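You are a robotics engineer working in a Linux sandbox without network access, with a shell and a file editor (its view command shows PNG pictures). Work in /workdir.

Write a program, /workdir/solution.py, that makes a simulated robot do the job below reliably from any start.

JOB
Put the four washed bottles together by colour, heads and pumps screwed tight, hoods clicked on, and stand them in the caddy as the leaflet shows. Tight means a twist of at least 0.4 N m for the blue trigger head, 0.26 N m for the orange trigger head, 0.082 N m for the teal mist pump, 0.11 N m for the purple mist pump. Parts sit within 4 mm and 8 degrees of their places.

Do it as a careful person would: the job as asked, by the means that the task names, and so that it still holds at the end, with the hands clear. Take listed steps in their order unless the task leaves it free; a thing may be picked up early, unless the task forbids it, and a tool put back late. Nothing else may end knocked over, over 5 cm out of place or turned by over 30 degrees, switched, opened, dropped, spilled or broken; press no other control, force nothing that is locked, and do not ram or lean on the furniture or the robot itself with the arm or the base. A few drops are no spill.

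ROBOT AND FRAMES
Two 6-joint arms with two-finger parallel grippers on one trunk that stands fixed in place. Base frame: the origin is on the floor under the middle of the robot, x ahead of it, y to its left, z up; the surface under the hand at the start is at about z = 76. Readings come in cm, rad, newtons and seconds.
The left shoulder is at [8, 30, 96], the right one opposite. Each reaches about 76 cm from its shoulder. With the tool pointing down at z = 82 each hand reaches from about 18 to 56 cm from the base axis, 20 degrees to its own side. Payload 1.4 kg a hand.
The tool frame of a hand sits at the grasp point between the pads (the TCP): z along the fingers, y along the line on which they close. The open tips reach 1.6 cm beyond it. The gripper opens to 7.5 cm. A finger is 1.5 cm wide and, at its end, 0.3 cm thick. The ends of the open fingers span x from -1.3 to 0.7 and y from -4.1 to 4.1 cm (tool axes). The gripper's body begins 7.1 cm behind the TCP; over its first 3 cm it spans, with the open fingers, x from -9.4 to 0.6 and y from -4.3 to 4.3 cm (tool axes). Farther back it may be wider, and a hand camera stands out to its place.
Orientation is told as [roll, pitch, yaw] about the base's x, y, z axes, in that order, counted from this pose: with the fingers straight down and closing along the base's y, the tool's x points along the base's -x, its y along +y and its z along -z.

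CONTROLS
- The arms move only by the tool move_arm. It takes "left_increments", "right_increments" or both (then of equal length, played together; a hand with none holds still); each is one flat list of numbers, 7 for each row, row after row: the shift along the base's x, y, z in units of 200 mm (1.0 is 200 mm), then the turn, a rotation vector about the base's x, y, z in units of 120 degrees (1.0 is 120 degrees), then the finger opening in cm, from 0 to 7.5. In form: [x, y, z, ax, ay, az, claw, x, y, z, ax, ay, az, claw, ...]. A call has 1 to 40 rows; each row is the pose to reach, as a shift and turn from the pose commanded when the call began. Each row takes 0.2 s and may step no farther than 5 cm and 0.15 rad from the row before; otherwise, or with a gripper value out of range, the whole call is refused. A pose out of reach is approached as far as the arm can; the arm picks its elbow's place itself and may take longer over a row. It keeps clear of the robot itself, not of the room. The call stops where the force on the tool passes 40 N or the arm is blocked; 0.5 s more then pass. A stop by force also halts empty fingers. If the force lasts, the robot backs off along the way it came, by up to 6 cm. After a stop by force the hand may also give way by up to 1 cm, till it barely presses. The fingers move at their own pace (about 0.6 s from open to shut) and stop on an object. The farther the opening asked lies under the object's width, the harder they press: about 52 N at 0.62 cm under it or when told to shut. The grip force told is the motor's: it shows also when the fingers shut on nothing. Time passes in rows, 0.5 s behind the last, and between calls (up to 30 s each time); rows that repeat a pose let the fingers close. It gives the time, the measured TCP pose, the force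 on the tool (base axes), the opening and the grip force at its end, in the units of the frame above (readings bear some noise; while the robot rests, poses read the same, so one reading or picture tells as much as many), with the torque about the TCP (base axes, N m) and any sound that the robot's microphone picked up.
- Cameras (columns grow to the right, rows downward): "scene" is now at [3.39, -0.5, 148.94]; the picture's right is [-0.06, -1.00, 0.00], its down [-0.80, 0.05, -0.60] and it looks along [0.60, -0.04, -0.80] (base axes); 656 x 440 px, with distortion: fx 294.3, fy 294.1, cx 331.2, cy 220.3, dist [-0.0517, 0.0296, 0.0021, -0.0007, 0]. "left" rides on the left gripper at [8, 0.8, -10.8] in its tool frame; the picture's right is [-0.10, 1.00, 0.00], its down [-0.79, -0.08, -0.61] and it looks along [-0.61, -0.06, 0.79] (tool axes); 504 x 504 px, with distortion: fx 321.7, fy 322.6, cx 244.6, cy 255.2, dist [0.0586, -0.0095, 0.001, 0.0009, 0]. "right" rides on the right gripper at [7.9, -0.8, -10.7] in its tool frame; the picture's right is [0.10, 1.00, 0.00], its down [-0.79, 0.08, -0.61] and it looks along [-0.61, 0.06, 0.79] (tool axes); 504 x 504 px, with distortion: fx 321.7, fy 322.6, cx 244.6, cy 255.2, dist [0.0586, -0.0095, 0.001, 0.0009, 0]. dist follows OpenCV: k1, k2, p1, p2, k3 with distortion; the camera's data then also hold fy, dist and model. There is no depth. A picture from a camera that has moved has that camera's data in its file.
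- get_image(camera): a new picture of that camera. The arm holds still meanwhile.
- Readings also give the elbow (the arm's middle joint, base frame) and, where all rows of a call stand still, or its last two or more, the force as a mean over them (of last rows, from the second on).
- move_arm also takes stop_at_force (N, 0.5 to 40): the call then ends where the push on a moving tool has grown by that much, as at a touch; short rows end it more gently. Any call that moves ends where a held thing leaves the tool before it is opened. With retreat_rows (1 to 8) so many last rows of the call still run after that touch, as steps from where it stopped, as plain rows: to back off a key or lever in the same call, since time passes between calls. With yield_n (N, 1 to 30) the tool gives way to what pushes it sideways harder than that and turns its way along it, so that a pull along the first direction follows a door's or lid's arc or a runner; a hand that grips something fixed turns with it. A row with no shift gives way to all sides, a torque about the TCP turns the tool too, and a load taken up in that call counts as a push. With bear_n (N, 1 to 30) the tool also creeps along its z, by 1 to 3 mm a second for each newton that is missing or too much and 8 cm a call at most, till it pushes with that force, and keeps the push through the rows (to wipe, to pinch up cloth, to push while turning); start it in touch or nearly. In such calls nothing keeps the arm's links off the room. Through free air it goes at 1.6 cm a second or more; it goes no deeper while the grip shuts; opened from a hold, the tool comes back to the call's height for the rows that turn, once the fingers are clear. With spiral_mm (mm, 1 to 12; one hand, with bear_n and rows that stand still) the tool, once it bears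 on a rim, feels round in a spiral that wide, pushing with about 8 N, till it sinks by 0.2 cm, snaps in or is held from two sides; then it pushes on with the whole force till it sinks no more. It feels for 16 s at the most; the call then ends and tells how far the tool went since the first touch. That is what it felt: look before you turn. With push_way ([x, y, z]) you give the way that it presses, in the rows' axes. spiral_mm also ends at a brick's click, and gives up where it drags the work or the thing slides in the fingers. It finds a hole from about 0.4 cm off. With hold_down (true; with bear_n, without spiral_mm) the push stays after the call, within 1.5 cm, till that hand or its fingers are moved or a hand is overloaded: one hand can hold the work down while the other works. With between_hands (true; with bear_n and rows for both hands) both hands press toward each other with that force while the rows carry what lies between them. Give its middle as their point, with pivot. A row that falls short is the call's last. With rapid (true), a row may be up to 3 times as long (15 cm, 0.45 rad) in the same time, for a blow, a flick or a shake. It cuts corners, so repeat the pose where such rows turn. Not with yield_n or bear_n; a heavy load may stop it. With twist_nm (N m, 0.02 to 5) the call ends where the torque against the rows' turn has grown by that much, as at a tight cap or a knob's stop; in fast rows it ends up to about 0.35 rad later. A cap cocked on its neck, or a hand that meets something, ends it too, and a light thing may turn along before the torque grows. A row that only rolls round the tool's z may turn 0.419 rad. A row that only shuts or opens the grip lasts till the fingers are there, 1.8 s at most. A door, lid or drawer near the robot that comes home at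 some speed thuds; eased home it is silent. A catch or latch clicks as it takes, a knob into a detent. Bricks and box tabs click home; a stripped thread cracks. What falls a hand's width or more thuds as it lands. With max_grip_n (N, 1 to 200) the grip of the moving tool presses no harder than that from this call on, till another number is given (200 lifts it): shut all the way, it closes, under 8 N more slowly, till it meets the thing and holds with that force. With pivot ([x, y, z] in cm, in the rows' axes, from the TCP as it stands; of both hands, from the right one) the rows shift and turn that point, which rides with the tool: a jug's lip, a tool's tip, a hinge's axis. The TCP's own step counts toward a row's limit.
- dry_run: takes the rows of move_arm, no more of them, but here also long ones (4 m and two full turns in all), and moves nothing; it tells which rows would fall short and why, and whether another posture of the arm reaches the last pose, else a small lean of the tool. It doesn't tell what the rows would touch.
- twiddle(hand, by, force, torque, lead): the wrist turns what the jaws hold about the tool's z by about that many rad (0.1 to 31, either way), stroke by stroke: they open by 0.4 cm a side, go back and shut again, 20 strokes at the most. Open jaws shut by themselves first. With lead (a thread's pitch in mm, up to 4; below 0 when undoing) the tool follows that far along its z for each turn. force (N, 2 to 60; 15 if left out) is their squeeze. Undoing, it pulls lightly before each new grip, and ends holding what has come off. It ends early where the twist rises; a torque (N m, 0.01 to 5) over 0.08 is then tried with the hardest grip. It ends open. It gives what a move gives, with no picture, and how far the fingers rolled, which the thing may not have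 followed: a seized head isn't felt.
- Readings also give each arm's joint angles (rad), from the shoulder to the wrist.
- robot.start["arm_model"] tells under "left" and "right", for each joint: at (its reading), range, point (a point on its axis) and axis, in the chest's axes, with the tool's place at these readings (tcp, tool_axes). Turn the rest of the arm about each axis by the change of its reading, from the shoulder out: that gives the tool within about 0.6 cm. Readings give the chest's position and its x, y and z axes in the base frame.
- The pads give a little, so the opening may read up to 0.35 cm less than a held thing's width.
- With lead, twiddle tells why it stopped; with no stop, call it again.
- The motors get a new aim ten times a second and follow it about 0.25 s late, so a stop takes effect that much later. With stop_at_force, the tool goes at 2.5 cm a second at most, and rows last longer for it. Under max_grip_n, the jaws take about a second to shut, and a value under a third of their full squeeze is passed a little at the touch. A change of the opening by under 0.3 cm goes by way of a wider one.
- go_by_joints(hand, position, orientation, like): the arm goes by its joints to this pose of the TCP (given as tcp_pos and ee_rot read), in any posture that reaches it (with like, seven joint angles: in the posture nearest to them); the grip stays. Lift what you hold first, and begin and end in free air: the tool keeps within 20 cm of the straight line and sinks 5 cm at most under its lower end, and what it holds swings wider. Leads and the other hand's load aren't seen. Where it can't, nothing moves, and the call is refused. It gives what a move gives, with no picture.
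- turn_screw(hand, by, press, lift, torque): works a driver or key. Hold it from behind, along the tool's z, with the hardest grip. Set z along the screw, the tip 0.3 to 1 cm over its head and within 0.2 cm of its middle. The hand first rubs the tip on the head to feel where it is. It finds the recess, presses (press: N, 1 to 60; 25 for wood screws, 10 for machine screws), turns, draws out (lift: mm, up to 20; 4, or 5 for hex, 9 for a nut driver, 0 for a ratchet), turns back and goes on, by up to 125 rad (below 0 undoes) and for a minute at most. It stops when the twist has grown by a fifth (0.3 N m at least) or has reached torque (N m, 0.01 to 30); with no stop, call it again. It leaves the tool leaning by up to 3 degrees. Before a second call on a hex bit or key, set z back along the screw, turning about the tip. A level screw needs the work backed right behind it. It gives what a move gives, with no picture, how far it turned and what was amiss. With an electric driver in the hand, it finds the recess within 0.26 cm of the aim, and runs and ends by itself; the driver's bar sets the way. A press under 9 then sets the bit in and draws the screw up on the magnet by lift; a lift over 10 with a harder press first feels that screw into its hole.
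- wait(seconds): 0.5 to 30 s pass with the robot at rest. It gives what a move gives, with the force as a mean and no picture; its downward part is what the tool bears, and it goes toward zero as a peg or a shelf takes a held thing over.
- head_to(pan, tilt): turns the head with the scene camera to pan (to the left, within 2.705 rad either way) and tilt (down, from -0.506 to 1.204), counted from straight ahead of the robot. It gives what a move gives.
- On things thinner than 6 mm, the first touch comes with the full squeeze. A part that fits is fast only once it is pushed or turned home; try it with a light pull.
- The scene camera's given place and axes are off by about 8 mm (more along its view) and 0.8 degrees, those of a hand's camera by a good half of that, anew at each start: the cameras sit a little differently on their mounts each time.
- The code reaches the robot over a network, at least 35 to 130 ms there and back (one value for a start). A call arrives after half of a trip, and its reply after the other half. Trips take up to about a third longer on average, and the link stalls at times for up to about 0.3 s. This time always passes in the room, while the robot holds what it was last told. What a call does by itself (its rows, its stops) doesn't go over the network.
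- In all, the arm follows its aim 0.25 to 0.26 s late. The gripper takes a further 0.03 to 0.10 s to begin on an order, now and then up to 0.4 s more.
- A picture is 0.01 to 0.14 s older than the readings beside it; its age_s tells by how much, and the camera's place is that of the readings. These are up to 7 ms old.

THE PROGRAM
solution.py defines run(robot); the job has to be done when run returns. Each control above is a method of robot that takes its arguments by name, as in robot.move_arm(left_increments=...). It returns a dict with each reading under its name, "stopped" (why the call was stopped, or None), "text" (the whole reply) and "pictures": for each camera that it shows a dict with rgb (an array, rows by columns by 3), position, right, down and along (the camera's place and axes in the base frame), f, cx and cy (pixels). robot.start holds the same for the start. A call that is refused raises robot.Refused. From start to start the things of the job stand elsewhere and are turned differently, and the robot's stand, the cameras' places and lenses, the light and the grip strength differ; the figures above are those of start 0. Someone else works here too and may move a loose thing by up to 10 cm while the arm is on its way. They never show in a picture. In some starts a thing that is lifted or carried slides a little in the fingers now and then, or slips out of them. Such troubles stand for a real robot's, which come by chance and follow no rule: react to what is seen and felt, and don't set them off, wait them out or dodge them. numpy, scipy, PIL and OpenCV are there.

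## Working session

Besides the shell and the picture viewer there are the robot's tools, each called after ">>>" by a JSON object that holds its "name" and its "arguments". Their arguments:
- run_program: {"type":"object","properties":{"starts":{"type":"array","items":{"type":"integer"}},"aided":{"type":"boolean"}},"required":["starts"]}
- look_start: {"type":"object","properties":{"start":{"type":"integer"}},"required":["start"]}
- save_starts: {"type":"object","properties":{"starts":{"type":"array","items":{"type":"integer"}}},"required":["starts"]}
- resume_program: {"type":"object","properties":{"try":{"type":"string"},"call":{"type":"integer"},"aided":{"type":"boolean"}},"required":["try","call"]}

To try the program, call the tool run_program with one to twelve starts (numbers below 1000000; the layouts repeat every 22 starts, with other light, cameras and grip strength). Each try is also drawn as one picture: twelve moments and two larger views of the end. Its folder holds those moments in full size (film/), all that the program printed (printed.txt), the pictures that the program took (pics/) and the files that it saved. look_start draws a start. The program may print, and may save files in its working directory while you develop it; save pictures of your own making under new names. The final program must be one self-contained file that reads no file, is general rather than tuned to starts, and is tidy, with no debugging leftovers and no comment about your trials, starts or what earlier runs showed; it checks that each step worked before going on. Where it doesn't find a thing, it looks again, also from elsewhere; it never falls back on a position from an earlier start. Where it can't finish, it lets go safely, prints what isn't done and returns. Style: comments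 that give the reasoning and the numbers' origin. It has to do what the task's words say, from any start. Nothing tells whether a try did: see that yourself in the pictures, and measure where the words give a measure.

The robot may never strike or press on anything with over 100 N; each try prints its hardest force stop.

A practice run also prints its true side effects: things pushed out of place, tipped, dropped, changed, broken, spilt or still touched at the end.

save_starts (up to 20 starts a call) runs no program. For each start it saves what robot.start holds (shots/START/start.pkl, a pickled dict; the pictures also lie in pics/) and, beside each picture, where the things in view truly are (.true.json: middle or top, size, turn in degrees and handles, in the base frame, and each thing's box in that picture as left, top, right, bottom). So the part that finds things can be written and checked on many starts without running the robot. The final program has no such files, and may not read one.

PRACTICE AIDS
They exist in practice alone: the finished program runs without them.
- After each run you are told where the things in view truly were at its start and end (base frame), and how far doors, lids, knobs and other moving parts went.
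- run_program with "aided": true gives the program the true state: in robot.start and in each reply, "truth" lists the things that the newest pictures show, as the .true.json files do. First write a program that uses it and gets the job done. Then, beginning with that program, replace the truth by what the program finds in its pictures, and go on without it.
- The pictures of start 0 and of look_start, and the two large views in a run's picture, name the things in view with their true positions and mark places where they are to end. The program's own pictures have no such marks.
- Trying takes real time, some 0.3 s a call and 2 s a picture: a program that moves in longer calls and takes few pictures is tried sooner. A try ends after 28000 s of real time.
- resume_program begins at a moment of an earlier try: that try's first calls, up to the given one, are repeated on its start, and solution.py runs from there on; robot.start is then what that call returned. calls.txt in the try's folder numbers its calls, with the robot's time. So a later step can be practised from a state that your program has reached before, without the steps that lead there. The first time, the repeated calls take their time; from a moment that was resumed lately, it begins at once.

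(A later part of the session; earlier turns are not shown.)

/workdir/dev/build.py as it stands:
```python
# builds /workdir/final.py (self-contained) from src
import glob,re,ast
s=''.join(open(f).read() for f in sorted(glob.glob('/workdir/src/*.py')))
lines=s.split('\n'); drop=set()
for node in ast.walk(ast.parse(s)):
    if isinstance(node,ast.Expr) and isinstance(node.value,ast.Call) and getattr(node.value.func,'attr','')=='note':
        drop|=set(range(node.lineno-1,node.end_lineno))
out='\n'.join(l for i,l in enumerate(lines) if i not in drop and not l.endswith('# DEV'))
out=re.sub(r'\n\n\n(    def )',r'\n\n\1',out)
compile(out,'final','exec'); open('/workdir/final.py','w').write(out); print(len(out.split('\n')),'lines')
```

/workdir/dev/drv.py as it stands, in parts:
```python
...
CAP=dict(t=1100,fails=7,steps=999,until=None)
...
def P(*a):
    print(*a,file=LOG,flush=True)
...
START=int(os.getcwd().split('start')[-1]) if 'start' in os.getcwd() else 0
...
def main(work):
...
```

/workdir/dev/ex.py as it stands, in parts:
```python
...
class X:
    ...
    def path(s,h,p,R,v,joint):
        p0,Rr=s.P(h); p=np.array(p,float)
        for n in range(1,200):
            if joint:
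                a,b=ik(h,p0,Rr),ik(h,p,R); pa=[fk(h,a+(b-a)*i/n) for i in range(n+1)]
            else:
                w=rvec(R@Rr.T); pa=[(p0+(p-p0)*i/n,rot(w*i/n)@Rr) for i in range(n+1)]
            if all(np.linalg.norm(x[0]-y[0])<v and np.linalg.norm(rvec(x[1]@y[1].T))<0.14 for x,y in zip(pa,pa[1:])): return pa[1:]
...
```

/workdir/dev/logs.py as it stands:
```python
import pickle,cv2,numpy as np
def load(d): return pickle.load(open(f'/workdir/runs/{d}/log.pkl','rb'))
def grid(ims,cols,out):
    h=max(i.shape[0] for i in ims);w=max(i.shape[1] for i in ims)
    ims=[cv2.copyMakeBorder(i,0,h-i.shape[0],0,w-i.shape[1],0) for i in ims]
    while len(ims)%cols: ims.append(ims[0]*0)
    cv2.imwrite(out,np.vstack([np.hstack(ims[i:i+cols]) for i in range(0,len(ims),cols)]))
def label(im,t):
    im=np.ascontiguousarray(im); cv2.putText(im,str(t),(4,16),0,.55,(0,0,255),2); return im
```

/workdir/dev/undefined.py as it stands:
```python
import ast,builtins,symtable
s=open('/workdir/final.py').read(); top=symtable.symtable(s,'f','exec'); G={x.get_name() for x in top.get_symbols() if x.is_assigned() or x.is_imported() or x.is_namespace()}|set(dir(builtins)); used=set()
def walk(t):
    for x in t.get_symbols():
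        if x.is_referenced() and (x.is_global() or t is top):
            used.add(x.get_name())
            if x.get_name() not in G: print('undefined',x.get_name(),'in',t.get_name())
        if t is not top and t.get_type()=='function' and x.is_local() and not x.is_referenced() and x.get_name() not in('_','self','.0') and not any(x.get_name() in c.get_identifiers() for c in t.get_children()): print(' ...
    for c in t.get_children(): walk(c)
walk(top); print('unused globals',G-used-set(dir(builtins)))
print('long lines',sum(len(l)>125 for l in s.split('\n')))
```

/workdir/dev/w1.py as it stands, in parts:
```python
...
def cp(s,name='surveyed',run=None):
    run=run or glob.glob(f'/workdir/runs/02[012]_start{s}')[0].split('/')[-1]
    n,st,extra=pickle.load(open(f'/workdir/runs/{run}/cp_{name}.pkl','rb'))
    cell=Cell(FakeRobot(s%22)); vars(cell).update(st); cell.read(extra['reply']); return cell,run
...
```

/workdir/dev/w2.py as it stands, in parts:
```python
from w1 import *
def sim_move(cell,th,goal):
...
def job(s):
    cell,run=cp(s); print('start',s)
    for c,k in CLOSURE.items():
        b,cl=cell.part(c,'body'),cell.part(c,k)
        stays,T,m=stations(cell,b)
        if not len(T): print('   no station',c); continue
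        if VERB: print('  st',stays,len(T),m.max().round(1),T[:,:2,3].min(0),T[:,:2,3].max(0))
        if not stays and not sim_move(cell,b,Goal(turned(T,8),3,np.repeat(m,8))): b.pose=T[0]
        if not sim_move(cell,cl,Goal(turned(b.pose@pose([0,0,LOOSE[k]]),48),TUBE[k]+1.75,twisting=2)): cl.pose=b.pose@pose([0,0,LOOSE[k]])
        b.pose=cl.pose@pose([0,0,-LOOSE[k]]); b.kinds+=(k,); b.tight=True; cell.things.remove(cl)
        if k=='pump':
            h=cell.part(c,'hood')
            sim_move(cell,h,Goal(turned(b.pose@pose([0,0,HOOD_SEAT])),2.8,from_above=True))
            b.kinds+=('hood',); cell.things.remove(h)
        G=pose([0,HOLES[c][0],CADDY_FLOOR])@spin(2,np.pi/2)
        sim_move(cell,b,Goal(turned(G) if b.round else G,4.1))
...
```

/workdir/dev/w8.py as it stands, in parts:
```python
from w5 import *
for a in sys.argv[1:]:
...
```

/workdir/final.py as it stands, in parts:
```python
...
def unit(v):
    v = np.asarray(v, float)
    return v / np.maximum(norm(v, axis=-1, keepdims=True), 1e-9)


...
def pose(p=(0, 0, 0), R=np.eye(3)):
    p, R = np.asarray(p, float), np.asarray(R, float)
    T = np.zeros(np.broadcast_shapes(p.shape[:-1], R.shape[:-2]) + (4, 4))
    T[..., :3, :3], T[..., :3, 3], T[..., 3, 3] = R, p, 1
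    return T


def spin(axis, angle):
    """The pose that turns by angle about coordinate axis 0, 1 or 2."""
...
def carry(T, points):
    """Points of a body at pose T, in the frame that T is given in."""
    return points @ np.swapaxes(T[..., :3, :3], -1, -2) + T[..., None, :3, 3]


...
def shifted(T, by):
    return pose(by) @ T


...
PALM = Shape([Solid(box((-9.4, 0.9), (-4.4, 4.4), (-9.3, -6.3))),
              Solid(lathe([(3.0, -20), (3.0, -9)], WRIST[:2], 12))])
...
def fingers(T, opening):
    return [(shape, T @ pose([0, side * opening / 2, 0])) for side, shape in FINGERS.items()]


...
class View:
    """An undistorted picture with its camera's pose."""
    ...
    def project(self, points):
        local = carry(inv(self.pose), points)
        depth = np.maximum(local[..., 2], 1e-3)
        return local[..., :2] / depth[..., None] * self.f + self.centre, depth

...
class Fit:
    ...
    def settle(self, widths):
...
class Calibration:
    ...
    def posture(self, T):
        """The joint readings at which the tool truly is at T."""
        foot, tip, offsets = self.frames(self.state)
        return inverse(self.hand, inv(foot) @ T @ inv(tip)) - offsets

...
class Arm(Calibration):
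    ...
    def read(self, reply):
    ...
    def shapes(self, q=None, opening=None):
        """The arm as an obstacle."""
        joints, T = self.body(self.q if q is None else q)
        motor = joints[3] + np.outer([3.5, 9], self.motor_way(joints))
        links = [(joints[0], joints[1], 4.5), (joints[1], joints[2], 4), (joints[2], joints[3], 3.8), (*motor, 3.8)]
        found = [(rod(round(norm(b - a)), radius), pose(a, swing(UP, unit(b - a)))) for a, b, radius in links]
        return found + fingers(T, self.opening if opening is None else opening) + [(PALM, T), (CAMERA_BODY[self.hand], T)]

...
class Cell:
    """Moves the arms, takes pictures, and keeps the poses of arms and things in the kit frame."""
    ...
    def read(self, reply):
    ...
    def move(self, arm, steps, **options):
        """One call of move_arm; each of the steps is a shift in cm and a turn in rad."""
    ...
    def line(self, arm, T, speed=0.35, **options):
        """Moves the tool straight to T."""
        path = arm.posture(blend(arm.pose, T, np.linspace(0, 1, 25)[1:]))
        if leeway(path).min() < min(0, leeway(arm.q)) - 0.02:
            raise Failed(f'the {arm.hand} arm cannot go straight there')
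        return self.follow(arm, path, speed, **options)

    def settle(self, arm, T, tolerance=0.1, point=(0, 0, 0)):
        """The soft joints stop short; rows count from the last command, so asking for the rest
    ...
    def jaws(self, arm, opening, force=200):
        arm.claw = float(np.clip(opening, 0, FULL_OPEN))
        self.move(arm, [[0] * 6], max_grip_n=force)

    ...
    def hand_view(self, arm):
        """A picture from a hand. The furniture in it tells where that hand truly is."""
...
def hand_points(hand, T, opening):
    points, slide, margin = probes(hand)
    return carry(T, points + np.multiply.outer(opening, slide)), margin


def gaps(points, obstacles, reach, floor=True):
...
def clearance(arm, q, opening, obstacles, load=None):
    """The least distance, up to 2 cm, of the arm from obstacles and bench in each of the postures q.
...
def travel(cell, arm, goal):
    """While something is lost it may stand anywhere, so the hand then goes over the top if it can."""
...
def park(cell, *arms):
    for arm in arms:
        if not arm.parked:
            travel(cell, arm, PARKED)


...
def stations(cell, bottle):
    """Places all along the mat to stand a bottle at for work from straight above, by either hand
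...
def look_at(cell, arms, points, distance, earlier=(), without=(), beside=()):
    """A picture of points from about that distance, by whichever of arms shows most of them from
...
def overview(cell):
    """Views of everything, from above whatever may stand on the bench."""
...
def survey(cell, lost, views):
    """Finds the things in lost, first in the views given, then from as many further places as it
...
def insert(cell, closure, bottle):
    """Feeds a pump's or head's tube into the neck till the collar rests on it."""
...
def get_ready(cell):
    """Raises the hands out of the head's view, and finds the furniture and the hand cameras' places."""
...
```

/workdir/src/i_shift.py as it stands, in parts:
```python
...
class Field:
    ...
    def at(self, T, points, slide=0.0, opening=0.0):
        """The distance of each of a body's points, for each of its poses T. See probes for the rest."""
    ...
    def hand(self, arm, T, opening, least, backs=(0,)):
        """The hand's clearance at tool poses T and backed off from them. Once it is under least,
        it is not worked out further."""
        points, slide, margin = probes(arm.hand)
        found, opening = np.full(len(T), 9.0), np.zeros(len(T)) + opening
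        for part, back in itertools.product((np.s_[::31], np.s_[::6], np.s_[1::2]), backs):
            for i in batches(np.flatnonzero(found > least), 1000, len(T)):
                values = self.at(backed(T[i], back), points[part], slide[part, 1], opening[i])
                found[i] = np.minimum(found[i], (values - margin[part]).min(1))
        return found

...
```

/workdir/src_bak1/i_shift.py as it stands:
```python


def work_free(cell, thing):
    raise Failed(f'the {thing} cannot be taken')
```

```bash
cd /workdir; cat > dev/probe.py <<'E'
from drv import *
import drv
def probing(robot,part):
    cell=Cell(robot); get_ready(cell); survey(cell,cell.things,overview(cell))
    arm,other=cell.arms['right'],cell.arms['left']; R=[]
    if part==0:
        V=[]
        for op in (0,4.5):
            park(cell,other); travel(cell,arm,arm.posture(pose([-9,-14,95])@spin(2,.3)@TOOL_DOWN)); cell.jaws(arm,op); cell.hand_view(arm); vs=[]
            for k in range(4):
                v=look_at(cell,[other],carry(arm.pose,box((-9,1),(-4,4),(-9,0))),22,vs,[],arm.shapes())
                if v: vs.append(v); V.append((v.rgb.astype(np.uint8),v.pose,v.f,v.centre,arm.pose,arm.opening))
        pickle.dump(V,open('handviews.pkl','wb'))
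    park(cell,other)
    n=unit([1,1,0]); corner=np.array([4.42,-35.88,86.6])
    if part==0: jobs=[(0,'y',s,z) for s in (0,-1.5,-4.4,-7,-8.8) for z in (-3.5,-5,-6,-6.7,-7.5,-8.1)]
    else: jobs=[(0,'x',s,z) for s in (0,2,3.5) for z in (-3.5,-5,-6,-6.7,-7.5,-8.1)]+[(o,'y',s,z) for o,s in ((4.5,-1.5),(7.5,-1.5),(7.5,-4.4)) for z in (-3.5,-5,-6,-6.7,-7.5,-8.1)]
    last=None
    for op,side,s,z in jobs:
        if side=='y' and s<-2.94-(-z-1.42)*.83+.6 and z>-6.5: continue
        Rz=(spin(2,-45*DEG if side=='y' else 45*DEG)@TOOL_DOWN)
        local=np.array([s,0,z]) if side=='y' else np.array([0,s,z])
        T0=pose(corner,Rz[:3,:3])@pose(-local)
        ds=np.arange(12,0,-.1); gs=clearance(arm,arm.posture(shifted(T0,-ds[:,None]*n)),op,[(HEAD_RACK,HOME)]+[]) 
        pts,_=hand_points('right',shifted(T0,-ds[:,None]*n),op); gs=gaps(pts,[(HEAD_RACK,HOME)],2,False).min(1)
        d0=ds[np.argmax(gs<1.0)]; T=shifted(T0,-d0*n)
        try:
            if last!=(op,side,s):
                if last: cell.line(arm,shifted(arm.pose,-3*n+2*UP))
                cell.jaws(arm,op); travel(cell,arm,arm.posture(shifted(T,-2*n+1*UP))); cell.hand_view(arm)
            last=(op,side,s)
            cell.line(arm,shifted(T,-.8*n)); cell.hand_view(arm); cell.line(arm,T); cell.settle(arm,T)
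            cell.move(arm,[[0]*6]*4,bear_n=3,push_way=list(n))
            pts,_=hand_points('right',arm.pose,arm.opening); g=gaps(pts,[(HEAD_RACK,HOME)],3,False).min()
            c=at(inv(arm.pose),corner); P('PROBE',op,side,s,z,'corner in tool',c,f'model gap {g:.2f}','F',arm.force); R.append((op,side,s,z,arm.pose,arm.opening))
            cell.line(arm,T); 
            cell.line(arm,shifted(T,-(2.5 if z>-7 else 1)*n))
        except Failed as e: P('PROBE failed',e)
        pickle.dump(R,open('probes.pkl','wb'))
E
cat > solution.py <<'E'
import sys
sys.path.insert(0,'/workdir/dev')
from drv import *
import probe
CAP.update(t=1500,fails=6)
run=main({2:lambda r:probe.probing(r,0),24:lambda r:probe.probing(r,1)}.get(START,lib.run))
E
sed -i 's/np.s_\[1::2\]), backs/np.s_[:]), backs/' src/i_shift.py
cd dev; python - <<'E'
s=open('w2.py').read()
s=s.replace("cell,run=cp(s); print","cell=fix(cp(s)[0]); print").replace("from w1 import *","from w5 import *")
s=s.replace("stays,T,m=stations(cell,b)","T,m,stays=stations(cell,b)")
open('w2.py','w').write(s)
E
time python w2.py 4 -v
```

```text
start 4
  st True 15 8.2 [-14.22 -35.45] [-2.82 35.13]
   teal pump  right collar m5.7 op+1.4 z1.6 | tilt60 az-15 p[ -4.7 -19.8  86.1] lw0.52 -> tilt61 az91 p[-7.5 25.5 86.4] lw0.52 2.1s
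   teal hood STOP right hood m18.9 op+1.4 z0.9 | tilt1 az-165 p[-19.6 -12.4  78. ] lw0.91 -> tilt3 az-40 p[-12.1 -11.9  78.4] lw0.30 4.9s
   teal hood STOP right hood m20.4 op+0.9 z1.9 | tilt41 az-45 p[-12.8 -11.2  78.5] lw0.64 -> tilt49 az95 p[-14.3  -0.   78.5] lw0.68 2.7s
   teal hood  left hood m10.6 op+2.2 z2.5 | tilt0 az0 p[-14.4   0.8  79.1] lw0.53 -> tilt1 az98 p[-7.5 26.2 88.4] lw0.48 1.6s
   teal bottle  left body m11.0 op+1.4 z5.0 | tilt46 az-80 p[-7.5 26.2 81.8] lw0.52 -> tilt46 az34 p[ 0.   2.8 82.4] lw0.37 1.9s
  st True 15 8.3 [-14.33 -35.11] [-9.63 35.07]
   purple pump  right collar m9.1 op+2.2 z1.9 | tilt46 az-85 p[ -4.1 -27.   86.5] lw0.48 -> tilt46 az-10 p[-13.3  18.5  86.8] lw0.33 2.1s
   purple hood STOP right hood m21.9 op+2.2 z2.5 | tilt3 az-88 p[-12.3 -28.5  79.2] lw0.46 -> tilt3 az55 p[-13.9   5.5  79.1] lw0.57 2.5s
   purple hood  left hood m10.9 op+2.2 z2.5 | tilt0 az0 p[-13.9   5.5  79.1] lw0.59 -> tilt1 az77 p[-13.2  18.4  88.4] lw0.55 1.6s
   purple bottle  right body m10.2 op+2.2 z6.0 | tilt21 az83 p[-13.3  18.1  82.7] lw0.37 -> tilt20 az81 p[-0.1 -3.2 83.4] lw0.50 1.7s
  st False 11 5.5 [-13.71 -34.3 ] [-11.9   33.32]
   blue body  left body m17.0 op+1.9 z5.0 | tilt48 az-73 p[ 6.6 36.9 81.7] lw0.49 -> tilt48 az92 p[-13.6  34.2  81.6] lw0.58 1.9s
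   blue head  right shroud m6.3 op+2.2 z4.2 | tilt67 az1 p[  6.2 -20.   90.9] lw0.87 -> tilt67 az81 p[-13.6  33.   91.7] lw0.54 1.5s
   blue bottle  left collar m10.8 op+0.9 z11.3 | tilt41 az76 p[-13.7  32.9  87.9] lw0.66 -> tilt41 az-95 p[ 0.  10.6 88.7] lw0.32 1.5s
  st False 9 5.5 [-13.96 -31.39] [-12.76  30.58]
   orange body  left body m17.1 op+2.2 z4.7 | tilt50 az-77 p[10.4 27.9 81.4] lw0.40 -> tilt50 az-104 p[-14.   26.4  81.3] lw0.60 1.6s
   orange head STOP right tube m12.9 op+1.4 z-5.3 | tilt46 az3 p[ 22.6 -43.1  80.2] lw0.20 -> tilt46 az34 p[-10.4  -5.9  80.2] lw0.14 2.2s
   orange head STOP left collar m16.1 op+0.9 z-0.1 | tilt25 az-72 p[ -9.3 -10.8  78.8] lw0.35 -> tilt25 az103 p[-3.2 30.3 78.8] lw0.30 3.5s
   orange head  left collar m9.4 op+0.9 z0.4 | tilt32 az-83 p[-3.2 30.8 78.7] lw0.49 -> tilt70 az53 p[-14.   26.8  87.9] lw0.28 1.8s
   orange bottle STOP left body m23.0 op+2.2 z4.5 | tilt48 az80 p[-13.7  27.5  81.1] lw0.57 -> tilt48 az-96 p[-10.   27.1  81.1] lw0.58 5.3s
   orange bottle  right body m6.2 op+1.4 z5.9 | tilt59 az70 p[-10.2  26.9  82.5] lw0.68 -> tilt59 az10 p[ -0.7 -10.3  83.3] lw0.71 1.9s
real	0m43.416s
user	0m40.741s
sys	0m2.632s
```

>>> {"name": "run_program", "arguments": {"starts": [2,24,26,31,35,42], "aided": true}}

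```text
start 2: the program ran to its end; ended at 280 s after 241 calls; force stops 0; side effects: none; picture: runs/024_start2/film.png
truly, at the start (base frame, cm): blue sprayer body middle [54.4, 29.4, 82.4], turned -47.0 degrees; teal mister body middle [63.4, 2.7, 77.8], turned -95.0 degrees; purple mister body middle [28.0, 7.1, 81.0], turned -159.0 degrees; orange sprayer body middle [45.1, 15.2, 82.4], turned -109.0 degrees; blue trigger head middle [54.3, -20.6, 78.8], turned 171.0 degrees; orange trigger head middle [52.1, -34.2, 79.3], turned -77.0 degrees; teal mist pump middle [40.5, -25.0, 82.6], turned -90.0 degrees; purple mist pump middle [40.5, -32.0, 82.6], turned -90.0 degrees; teal spray hood middle [25.8, -27.4, 77.2], turned -159.0 degrees; purple spray hood middle [33.5, -33.2, 77.8], turned 128.0 degrees; blue gym shorts middle [45.7, 67.9, 79.5], its own corners (two of the hem, then the upper outer ends) [[46.9, 72.2, 76.1], [35.3, 71.5, 76.1], [34.1, 60.6, 76.5], [48.7, 58.1, 76.2]], the middle of its top edge [38.3, 65.3, 76.2], 18% lying open; sponge middle [65.0, 48.0, 77.6]; right bench drawer middle [44.8, -44.0, 63.3], slid to 0.0 (shut 0.0, open 31.0)
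truly, at the end (base frame, cm): blue sprayer body middle [54.4, 29.4, 82.4], turned -47.0 degrees; teal mister body middle [63.4, 2.7, 77.8], turned -95.0 degrees; purple mister body middle [28.0, 7.1, 81.0], turned -159.0 degrees; orange sprayer body middle [45.1, 15.2, 82.4], turned -109.0 degrees; blue trigger head middle [54.3, -20.6, 78.8], turned 171.0 degrees; orange trigger head middle [52.1, -34.2, 79.3], turned -77.0 degrees; teal mist pump middle [40.5, -25.0, 82.6], turned -90.0 degrees; purple mist pump middle [40.5, -32.0, 82.6], turned -90.0 degrees; teal spray hood middle [25.8, -27.4, 77.2], turned -159.0 degrees; purple spray hood middle [33.5, -33.2, 77.8], turned 128.0 degrees; right bench drawer middle [44.8, -44.0, 63.3], slid to 0.0 (shut 0.0, open 31.0); brown work mat middle [42.5, -5.0, 81.3], turned -90.0 degrees; bottle caddy middle [44.5, -5.0, 78.4], turned -90.0 degrees; grey tray middle [66.0, -60.0, 77.1], turned -178.0 degrees; bottle leaflet middle [68.5, -20.0, 89.3], turned -90.0 degrees; blue gym shorts middle [45.7, 67.9, 79.5], its own corners (two of the hem, then the upper outer ends) [[46.9, 72.2, 76.1], [35.3, 71.5, 76.1], [34.1, 60.6, 76.5], [48.7, 58.1, 76.2]], the middle of its top edge [38.3, 65.3, 76.2], 18% lying open
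truly, parts that move: right bench drawer slides from 0 (shut) to 310 (open) mm: 0 at the start, 0 to 0 on the way, 0 at the end; left bench drawer slides from 0 (shut) to 310 (open) mm: 0 at the start, 0 to 0 on the way, 0 at the end

start 24: the program ran to its end; ended at 341 s after 317 calls; force stops 0; side effects: none; picture: runs/024_start24/film.png
truly, at the start (base frame, cm): blue sprayer body middle [54.4, 29.4, 82.4], turned -47.0 degrees; teal mister body middle [63.4, 2.7, 77.8], turned -95.0 degrees; purple mister body middle [28.0, 7.1, 81.0], turned -159.0 degrees; orange sprayer body middle [45.1, 15.2, 82.4], turned -109.0 degrees; blue trigger head middle [54.3, -20.6, 78.8], turned 171.0 degrees; orange trigger head middle [52.1, -34.2, 79.3], turned -77.0 degrees; teal mist pump middle [40.5, -25.0, 82.6], turned -90.0 degrees; purple mist pump middle [40.5, -32.0, 82.6], turned -90.0 degrees; teal spray hood middle [25.8, -27.4, 77.2], turned -159.0 degrees; purple spray hood middle [33.5, -33.2, 77.8], turned 128.0 degrees; blue gym shorts middle [45.7, 67.9, 79.5], its own corners (two of the hem, then the upper outer ends) [[46.9, 72.2, 76.1], [35.3, 71.5, 76.1], [34.1, 60.6, 76.5], [48.7, 58.1, 76.2]], the middle of its top edge [38.3, 65.3, 76.2], 18% lying open; right bench drawer middle [44.8, -44.0, 63.3], slid to 0.0 (shut 0.0, open 31.0); sponge middle [65.0, 48.0, 77.6]
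truly, at the end (base frame, cm): blue sprayer body middle [54.4, 29.4, 82.4], turned -47.0 degrees; teal mister body middle [63.4, 2.7, 77.8], turned -95.0 degrees; purple mister body middle [28.0, 7.1, 81.0], turned -159.0 degrees; orange sprayer body middle [45.1, 15.2, 82.4], turned -109.0 degrees; blue trigger head middle [54.3, -20.5, 78.9], turned 171.0 degrees; orange trigger head middle [52.1, -34.2, 79.3], turned -78.0 degrees; teal mist pump middle [40.5, -25.0, 82.6], turned -90.0 degrees; purple mist pump middle [40.5, -32.0, 82.6], turned -90.0 degrees; teal spray hood middle [25.8, -27.4, 77.2], turned -159.0 degrees; purple spray hood middle [33.5, -33.2, 77.8], turned 128.0 degrees; right bench drawer middle [44.8, -44.0, 63.3], slid to 0.0 (shut 0.0, open 31.0); grey tray middle [66.0, -60.0, 77.1], turned -178.0 degrees; brown work mat middle [42.5, -5.0, 81.3], turned -90.0 degrees; bottle leaflet middle [68.5, -20.0, 89.3], turned -90.0 degrees; blue gym shorts middle [45.7, 67.9, 79.5], its own corners (two of the hem, then the upper outer ends) [[46.9, 72.2, 76.1], [35.3, 71.5, 76.1], [34.1, 60.6, 76.5], [48.7, 58.1, 76.2]], the middle of its top edge [38.3, 65.3, 76.2], 18% lying open; bottle caddy middle [44.5, -5.0, 78.4], turned -90.0 degrees
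truly, parts that move: right bench drawer slides from 0 (shut) to 310 (open) mm: 0 at the start, 0 to 0 on the way, 0 at the end; left bench drawer slides from 0 (shut) to 310 (open) mm: 0 at the start, 0 to 0 on the way, 0 at the end; kitchen scale tare button slides from 0 (shut) to 2 (open) mm: -0 at the start, -0 to -0 on the way, -0 at the end

start 26: the program ran to its end; ended at 1201 s after 670 calls; force stops 0; side effects: none; picture: runs/024_start26/film.png
truly, at the start (base frame, cm): blue sprayer body middle [55.8, 32.8, 82.4], turned -160.0 degrees; teal mister body middle [42.0, 21.3, 81.0], turned -98.0 degrees; purple mister body middle [36.3, 13.6, 81.0], turned 83.0 degrees; orange sprayer body middle [59.7, 23.6, 82.4], turned 25.0 degrees; blue trigger head middle [55.4, -25.0, 84.7], turned 0.0 degrees; orange trigger head middle [70.7, -51.1, 78.8], turned -23.0 degrees; teal mist pump middle [45.5, -25.0, 82.6], turned -90.0 degrees; purple mist pump middle [45.5, -32.0, 82.6], turned -90.0 degrees; teal spray hood middle [30.2, -17.4, 77.1], turned -94.0 degrees; purple spray hood middle [37.2, -33.5, 77.8], turned -55.0 degrees; brown work mat middle [47.5, -5.0, 81.3], turned -90.0 degrees; bottle caddy middle [49.5, -5.0, 78.4], turned -90.0 degrees; left bench drawer middle [49.8, 18.0, 63.3], slid to 0.0 (shut 0.0, open 31.0); right bench drawer middle [49.8, -44.0, 63.3], slid to 0.0 (shut 0.0, open 31.0); bottle leaflet middle [73.5, -20.0, 89.3], turned -90.0 degrees; sponge middle [70.0, 48.0, 77.6]
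truly, at the end (base frame, cm): blue sprayer body middle [49.5, 5.1, 83.2], turned 141.0 degrees; teal mister body middle [35.6, -10.5, 81.0], turned 167.0 degrees; purple mister body middle [49.4, -7.8, 81.8], turned 169.0 degrees; orange sprayer body middle [59.7, 23.6, 82.4], turned 25.0 degrees; blue trigger head middle [49.5, 5.7, 85.8], turned -89.0 degrees; orange trigger head middle [70.7, -51.1, 78.8], turned -23.0 degrees; teal mist pump middle [35.6, -10.5, 82.5], turned 128.0 degrees; purple mist pump middle [49.4, -7.8, 83.3], turned -10.0 degrees; teal spray hood middle [35.9, -10.7, 88.7], turned -45.0 degrees; purple spray hood middle [49.4, -7.8, 87.7], turned 17.0 degrees; grey tray middle [71.0, -60.0, 77.1], turned -178.0 degrees; right bench drawer middle [49.8, -44.0, 63.3], slid to 0.0 (shut 0.0, open 31.0); bottle leaflet middle [73.5, -20.0, 89.3], turned -90.0 degrees; brush pot middle [96.0, -62.0, 81.0], turned 180.0 degrees; nail brush middle [96.0, -74.0, 77.7], turned -170.0 degrees; blue gym shorts middle [50.7, 67.9, 79.5], its own corners (two of the hem, then the upper outer ends) [[51.9, 72.2, 76.1], [40.2, 71.5, 76.1], [39.0, 60.6, 76.5], [53.6, 58.1, 76.2]], the middle of its top edge [43.3, 65.3, 76.2], 18% lying open
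truly, parts that move: left bench drawer slides from 0 (shut) to 310 (open) mm: 0 at the start, 0 to 0 on the way, 0 at the end; right bench drawer slides from 0 (shut) to 310 (open) mm: 0 at the start, 0 to 0 on the way, 0 at the end; kitchen scale tare button slides from 0 (shut) to 2 (open) mm: -0 at the start, -0 to -0 on the way, -0 at the end
the teal hood lies otherwise than it seemed; trying again
the left arm cannot go straight there; trying again
the left arm cannot go straight there; trying again
the robot refused a move: row 1 steps farther than a row can; nothing moved; trying again
the blue body is not where it was; trying again
the orange head is not where it was; trying again
dev stop: failure cap

start 31: the program ran to its end; ended at 1350 s after 782 calls; force stops 1, the hardest at 40 N; side effects: none; picture: runs/024_start31/film.png
truly, at the start (base frame, cm): blue sprayer body middle [68.0, 2.2, 78.8], turned -83.0 degrees; teal mister body middle [32.1, 0.0, 81.0], turned -176.0 degrees; purple mister body middle [30.2, 13.1, 81.0], turned 84.0 degrees; orange sprayer body middle [44.3, 11.0, 82.4], turned 115.0 degrees; blue trigger head middle [50.4, -35.0, 84.7], turned 0.0 degrees; orange trigger head middle [46.0, -53.6, 78.4], turned 49.0 degrees; teal mist pump middle [40.5, -35.0, 82.6], turned -90.0 degrees; purple mist pump middle [40.6, -42.3, 82.6], turned -105.0 degrees; teal spray hood middle [29.5, -36.9, 77.8], turned 116.0 degrees; purple spray hood middle [25.2, -41.0, 77.1], turned 85.0 degrees; sponge middle [65.0, 38.0, 77.6]; blue gym shorts middle [45.7, 57.9, 79.5], its own corners (two of the hem, then the upper outer ends) [[46.9, 62.2, 76.1], [35.2, 61.5, 76.1], [34.0, 50.6, 76.5], [48.6, 48.1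, 76.2]], the middle of its top edge [38.3, 55.3, 76.2], 18% lying open; left bench drawer middle [44.8, 8.0, 63.3], slid to 0.0 (shut 0.0, open 31.0); right bench drawer middle [44.8, -54.0, 63.3], slid to 0.0 (shut 0.0, open 31.0)
truly, at the end (base frame, cm): blue sprayer body middle [44.6, -4.9, 83.2], turned 67.0 degrees; teal mister body middle [44.7, -12.3, 81.8], turned 12.0 degrees; purple mister body middle [44.6, -17.9, 81.8], turned 38.0 degrees; orange sprayer body middle [44.4, -25.1, 83.2], turned 22.0 degrees; blue trigger head middle [44.6, -4.2, 85.8], turned -90.0 degrees; orange trigger head middle [44.4, -24.5, 85.8], turned -90.0 degrees; teal mist pump middle [44.7, -12.3, 83.3], turned 15.0 degrees; purple mist pump middle [44.6, -17.9, 83.3], turned -56.0 degrees; teal spray hood middle [44.7, -12.3, 87.7], turned -85.0 degrees; purple spray hood middle [44.6, -17.9, 87.7], turned 36.0 degrees; blue gym shorts middle [45.7, 57.9, 79.5], its own corners (two of the hem, then the upper outer ends) [[46.9, 62.2, 76.1], [35.2, 61.5, 76.1], [34.0, 50.6, 76.5], [48.6, 48.1, 76.2]], the middle of its top edge [38.3, 55.3, 76.2], 18% lying open
truly, parts that move: left bench drawer slides from 0 (shut) to 310 (open) mm: 0 at the start, 0 to 0 on the way, 0 at the end; right bench drawer slides from 0 (shut) to 310 (open) mm: 0 at the start, 0 to 0 on the way, 0 at the end; kitchen scale tare button slides from 0 (shut) to 2 (open) mm: -0 at the start, -0 to -0 on the way, -0 at the end
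the left hand does not see the purple bottle; trying again
the blue body is not where it was; trying again
All four bottles stand finished in the caddy.

start 35: the program ran to its end; ended at 1137 s after 647 calls; force stops 0; side effects: none; picture: runs/024_start35/film.png
truly, at the start (base frame, cm): blue sprayer body middle [39.3, 36.8, 82.4], turned -122.0 degrees; teal mister body middle [33.3, -5.5, 81.0], turned 4.0 degrees; purple mister body middle [60.8, 13.1, 81.0], turned 101.0 degrees; orange sprayer body middle [39.7, 16.9, 82.4], turned 38.0 degrees; blue trigger head middle [55.4, -20.0, 84.7], turned 0.0 degrees; orange trigger head middle [56.4, -54.0, 79.2], turned -162.0 degrees; teal mist pump middle [45.5, -20.0, 82.6], turned -90.0 degrees; purple mist pump middle [45.5, -27.0, 82.6], turned -90.0 degrees; teal spray hood middle [30.4, -14.8, 77.2], turned -62.0 degrees; purple spray hood middle [38.3, -29.4, 77.8], turned -64.0 degrees; left bench drawer middle [49.8, 23.0, 63.3], slid to 0.0 (shut 0.0, open 31.0); right bench drawer middle [49.8, -39.0, 63.3], slid to 0.0 (shut 0.0, open 31.0); brown work mat middle [47.5, 0.0, 81.3], turned -90.0 degrees; bottle caddy middle [49.5, 0.0, 78.4], turned -90.0 degrees; bottle leaflet middle [73.5, -15.0, 89.3], turned -90.0 degrees; sponge middle [70.0, 53.0, 77.6]
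truly, at the end (base frame, cm): blue sprayer body middle [49.4, 10.1, 83.2], turned 139.0 degrees; teal mister body middle [49.6, 2.8, 81.8], turned -91.0 degrees; purple mister body middle [49.6, -2.7, 81.8], turned 64.0 degrees; orange sprayer body middle [49.6, -10.3, 83.2], turned 49.0 degrees; blue trigger head middle [49.3, 10.7, 85.8], turned -90.0 degrees; orange trigger head middle [49.6, -9.6, 85.8], turned -88.0 degrees; teal mist pump middle [49.6, 2.8, 83.3], turned 135.0 degrees; purple mist pump middle [49.6, -2.7, 83.3], turned 62.0 degrees; teal spray hood middle [49.6, 2.8, 87.7], turned -7.0 degrees; purple spray hood middle [49.6, -2.7, 87.7], turned -89.0 degrees; blue gym shorts middle [50.7, 72.9, 79.5], its own corners (two of the hem, then the upper outer ends) [[51.9, 77.2, 76.1], [40.2, 76.5, 76.1], [39.0, 65.6, 76.5], [53.6, 63.1, 76.2]], the middle of its top edge [43.3, 70.3, 76.2], 18% lying open
truly, parts that move: left bench drawer slides from 0 (shut) to 310 (open) mm: 0 at the start, 0 to 0 on the way, 0 at the end; right bench drawer slides from 0 (shut) to 310 (open) mm: 0 at the start, 0 to 0 on the way, 0 at the end; kitchen scale tare button slides from 0 (shut) to 2 (open) mm: -0 at the start, -0 to -0 on the way, -0 at the end
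the purple hood is not where it was; trying again
All four bottles stand finished in the caddy.

start 42: the program ran to its end; ended at 1502 s after 843 calls; force stops 0; side effects: none; picture: runs/024_start42/film.png
truly, at the start (base frame, cm): blue sprayer body middle [42.6, 5.6, 82.4], turned -128.0 degrees; teal mister body middle [40.3, 22.2, 81.0], turned 114.0 degrees; purple mister body middle [41.8, 15.7, 81.0], turned -169.0 degrees; orange sprayer body middle [59.5, 23.1, 82.4], turned 173.0 degrees; blue trigger head middle [60.4, -20.0, 84.7], turned 0.0 degrees; orange trigger head middle [39.3, -41.0, 83.1], turned 177.0 degrees; teal mist pump middle [50.5, -20.0, 82.6], turned -90.0 degrees; purple mist pump middle [50.5, -27.0, 82.6], turned -90.0 degrees; teal spray hood middle [38.9, -13.3, 77.8], turned 130.0 degrees; purple spray hood middle [44.5, -30.2, 77.8], turned 73.0 degrees; left bench drawer middle [54.8, 23.0, 63.3], slid to 0.0 (shut 0.0, open 31.0); right bench drawer middle [54.8, -39.0, 63.3], slid to 0.0 (shut 0.0, open 31.0); brown work mat middle [52.5, 0.0, 81.3], turned -90.0 degrees; bottle caddy middle [54.5, 0.0, 78.4], turned -90.0 degrees; bottle leaflet middle [78.5, -15.0, 89.3], turned -90.0 degrees; sponge middle [75.0, 53.0, 77.6]
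truly, at the end (base frame, cm): blue sprayer body middle [54.6, 10.1, 83.2], turned -93.0 degrees; teal mister body middle [54.7, 2.8, 81.8], turned -116.0 degrees; purple mister body middle [54.4, -2.9, 81.8], turned 44.0 degrees; orange sprayer body middle [28.1, 38.8, 2.5], turned -63.0 degrees; blue trigger head middle [54.6, 10.7, 85.8], turned -90.0 degrees; orange trigger head middle [42.6, 36.3, 78.8], turned 15.0 degrees; teal mist pump middle [54.7, 2.8, 83.3], turned 6.0 degrees; purple mist pump middle [54.4, -2.9, 83.3], turned -44.0 degrees; teal spray hood middle [54.7, 2.8, 87.7], turned -144.0 degrees; purple spray hood middle [54.4, -2.9, 87.8], turned -99.0 degrees; grey tray middle [76.0, -55.0, 77.1], turned -178.0 degrees; right bench drawer middle [54.8, -39.0, 63.3], slid to 0.0 (shut 0.0, open 31.0); kitchen scale tare button middle [89.9, -35.5, 77.9], slid to -0.0 (shut 0.0, open 0.2); brush pot middle [101.0, -57.0, 81.0], turned 180.0 degrees; nail brush middle [101.0, -69.0, 77.7], turned -170.0 degrees
truly, parts that move: left bench drawer slides from 0 (shut) to 310 (open) mm: 0 at the start, 0 to 0 on the way, 0 at the end; right bench drawer slides from 0 (shut) to 310 (open) mm: 0 at the start, 0 to 0 on the way, 0 at the end; kitchen scale tare button slides from 0 (shut) to 2 (open) mm: -0 at the start, -0 to -0 on the way, -0 at the end
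the blue body is not where it was; trying again
the orange head does not sit on its neck; trying again
the orange head is not where it was; trying again
the orange head slipped out of the fingers; trying again
the orange body is nowhere to be seen; trying again
dev stop: time cap
```

```bash
cd /workdir; grep -h PROBE runs/024_start2/log.txt runs/024_start24/log.txt | sed 's/corner in tool//; s/  */ /g' | cut -c1-90; grep -h "^cpu" runs/024*/log.txt; cd dev; python - <<'E'
from lib import *
V=pickle.load(open('/workdir/runs/024_start2/handviews.pkl','rb')); ims=[]
for rgb,P,f,c,T,op in V:
    v=View.__new__(View); v.pose,v.f,v.centre=P,f,c
    im=cv2.resize(np.clip(255*(rgb[...,::-1]/255.)**.55,0,255).astype(np.uint8),None,fx=2,fy=2,interpolation=cv2.INTER_CUBIC)
    for sh,A in fingers(T,op)+[(PALM,T)]:
        for s in sh.solids[:3 if sh is not PALM else 1]:
            cv2.polylines(im,[cv2.convexHull((v.project(carry(A,s.corners))[0]*2+.5).astype(np.int32))],True,(0,255,0) if sh is not PALM else (0,0,255),1)
    u=(v.project(at(T,[-4,0,-4.5])[None])[0][0]*2).astype(int); im=cv2.copyMakeBorder(im,300,300,300,300,0)[u[1]+60:u[1]+540,u[0]+60:u[0]+540]
    ims.append(im)
grid(ims,4,'/workdir/v/a.png')
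E
```

```text
PROBE 0 y 0 -3.5 [-0.03 1.5 -3.51] model gap 0.10 F [-7. 1.4 0.4]
PROBE 0 y 0 -5 [ 0.04 2.15 -5.03] model gap 0.14 F [-5.5 -0.4 0.5]
PROBE 0 y 0 -6 [ 0.05 4.26 -5.99] model gap 0.34 F [-3. 1.2 0.8]
PROBE 0 y 0 -6.7 [-0. 4.21 -6.65] model gap 0.07 F [ 4.5 -2.1 -0.2]
PROBE 0 y 0 -7.5 [ 0.04 4.2 -7.51] model gap 0.23 F [-6.7 1.8 0.1]
PROBE 0 y 0 -8.1 [ 0.1 3.97 -7.95] model gap 0.24 F [-2.3 0.4 -0.8]
PROBE 0 y -1.5 -3.5 [-1.42 1.45 -3.4 ] model gap 0.27 F [-3.6 -0.1 -0.9]
PROBE 0 y -1.5 -5 [-1.46 2.08 -4.98] model gap 0.09 F [-7.1 2.2 0.5]
PROBE 0 y -1.5 -6 [-1.53 4.18 -5.96] model gap 0.34 F [-2.8 0.8 -0.2]
PROBE 0 y -1.5 -6.7 [-1.43 4.17 -6.62] model gap 0.01 F [-1.1 1.5 0.6]
PROBE 0 y -1.5 -7.5 [-1.44 4.16 -7.45] model gap 0.15 F [-3.7 1. 0. ]
PROBE 0 y -1.5 -8.1 [-1.38 4.05 -8.11] model gap 0.21 F [-3. 0.8 -0.3]
PROBE 0 y -4.4 -5 [-4.29 1.9 -5.08] model gap -0.01 F [-3.5 0.6 0.9]
PROBE 0 y -4.4 -6 [-4.25 4.16 -5.92] model gap 0.38 F [-5.3 1.7 1.4]
PROBE 0 y -4.4 -6.7 [-4.34 4.21 -6.79] model gap 0.09 F [-4.9 0.6 1.8]
PROBE 0 y -4.4 -7.5 [-4.38 4.07 -7.51] model gap 0.05 F [-2.9 1.3 0.7]
PROBE 0 y -4.4 -8.1 [-4.26 4.16 -8.03] model gap -0.06 F [-2.6 1.6 0.7]
PROBE 0 y -7 -6.7 [-6.94 4.13 -6.74] model gap -0.04 F [-2.7 0.5 0.4]
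PROBE 0 y -7 -7.5 [-6.94 4.16 -7.5 ] model gap -0.08 F [-2.4 0.2 0.6]
PROBE 0 y -7 -8.1 [-6.95 4.12 -7.98] model gap -0.11 F [-1.3 1.1 0.5]
PROBE 0 y -8.8 -6.7 [-8.76 4.12 -6.7 ] model gap 0.14 F [-1.9 1.2 0.8]
PROBE 0 y -8.8 -7.5 [-8.76 4.3 -7.41] model gap 0.33 F [-0.7 -1.2 0.7]
PROBE 0 y -8.8 -8.1 [-8.69 4.18 -8.06] model gap 0.21 F [-5. -0.8 2.6]
PROBE 0 x 0 -3.5 [-5. 0.03 -3.46] model gap 0.40 F [-5.4 0. 0.6]
PROBE 0 x 0 -5 [-7.87 0. -5.04] model gap 0.93 F [-5.9 -3.4 4.4]
PROBE 0 x 0 -6 [-9.19 0.02 -5.95] model gap 0.58 F [ 2.3 -1.4 0.1]
PROBE 0 x 0 -6.7 [-9.32 -0.04 -6.82] model gap 0.09 F [-5.6 -1.9 3. ]
PROBE 0 x 0 -7.5 [-9.43 0.03 -7.5 ] model gap 0.13 F [-7. -1. 2.2]
PROBE 0 x 0 -8.1 [-9.4 0.08 -7.99] model gap 0.05 F [-3. 0.2 0.6]
PROBE 0 x 2 -3.5 [-4.53 2.04 -3.47] model gap 0.32 F [-4. 0.3 0.2]
PROBE 0 x 2 -5 [-7.82 1.87 -4.98] model gap 1.07 F [-7.9 -3.7 3.5]
PROBE 0 x 2 -6 [-9.16 2.01 -5.87] model gap 0.66 F [-3.1 1.2 -0.3]
PROBE 0 x 2 -6.7 [-9.22 2. -6.51] model gap 0.02 F [-3.9 -1.5 1.3]
PROBE 0 x 2 -7.5 [-9.19 2.08 -7.46] model gap 0.01 F [-3.6 1. 0.3]
PROBE 0 x 2 -8.1 [-9.32 2.01 -8.1 ] model gap 0.30 F [-2.3 0.4 0.6]
PROBE 0 x 3.5 -3.5 [-2.98 3.55 -3.45] model gap 0.33 F [-5.5 1.6 -0.9]
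PROBE 0 x 3.5 -5 [-5.86 3.54 -4.91] model gap 0.59 F [-3.6 0.9 0.4]
PROBE 0 x 3.5 -6 [-9.23 3.51 -5.99] model gap 0.51 F [-3.5 0.9 -0.7]
PROBE 0 x 3.5 -6.7 [-9.22 3.41 -6.7 ] model gap -0.03 F [-2.7 0.4 0.4]
PROBE 0 x 3.5 -7.5 [-9.14 3.49 -7.55] model gap -0.14 F [-6.2 1.8 1.7]
PROBE 0 x 3.5 -8.1 [-9.14 3.55 -8.12] model gap -0.18 F [-3. 2.4 1. ]
PROBE 4.5 y -1.5 -3.5 [-1.52 3.7 -3.46] model gap 0.17 F [-3.4 0.7 0.7]
PROBE 4.5 y -1.5 -5 [-1.48 4.3 -4.95] model gap 0.12 F [-4.7 -1.5 1.2]
PROBE 4.5 y -1.5 -6 [-1.54 4.68 -5.94] model gap 0.17 F [-4.6 -1.5 0.5]
PROBE 4.5 y -1.5 -6.7 [-1.55 4.68 -6.69] model gap 0.25 F [-3.8 -1.6 1.9]
PROBE 4.5 y -1.5 -7.5 [-1.5 4.52 -7.51] model gap 0.15 F [-4.7 -1.1 1. ]
PROBE 4.5 y -1.5 -8.1 [-1.51 4.5 -8. ] model gap 0.12 F [-3.5 0.1 0.7]
PROBE 7.5 y -1.5 -3.5 [-1.4 5.17 -3.41] model gap 0.26 F [-3.6 0.9 0.2]
PROBE 7.5 y -1.5 -5 [-1.41 5.76 -4.98] model gap 0.09 F [-4.5 0.2 0.7]
PROBE 7.5 y -1.5 -6 [-1.63 6.13 -5.99] model gap 0.09 F [-4.4 -1.6 1.5]
PROBE 7.5 y -1.5 -6.7 [-1.44 6.22 -6.75] model gap 0.25 F [-3.9 -0.9 1.2]
PROBE 7.5 y -1.5 -7.5 [-1.46 6.08 -7.53] model gap 0.17 F [-4.1 -1.1 0.6]
PROBE 7.5 y -1.5 -8.1 [-1.48 6.03 -8.11] model gap 0.14 F [-4.1 -0.4 1.4]
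PROBE 7.5 y -4.4 -5 [-4.42 5.6 -5.05] model gap 0.02 F [-5. 0.9 0.6]
PROBE 7.5 y -4.4 -6 [-4.38 6.12 -6.1 ] model gap 0.03 F [-6.9 -0.5 2.2]
PROBE 7.5 y -4.4 -6.7 [-4.36 6.11 -6.72] model gap -0.02 F [-4.3 0.1 0.5]
PROBE 7.5 y -4.4 -7.5 [-4.31 6.06 -7.4 ] model gap -0.00 F [-3.9 0.9 0.8]
PROBE 7.5 y -4.4 -8.1 [-4.46 6.04 -8.07] model gap -0.03 F [-2.6 0.7 1. ]
cpu 19.461337881000002 MB 297
cpu 17.741734964 MB 295
cpu 113.40321750800001 MB 535
cpu 121.35010862099999 MB 619
cpu 98.319231433 MB 841
cpu 136.538685008 MB 570
```

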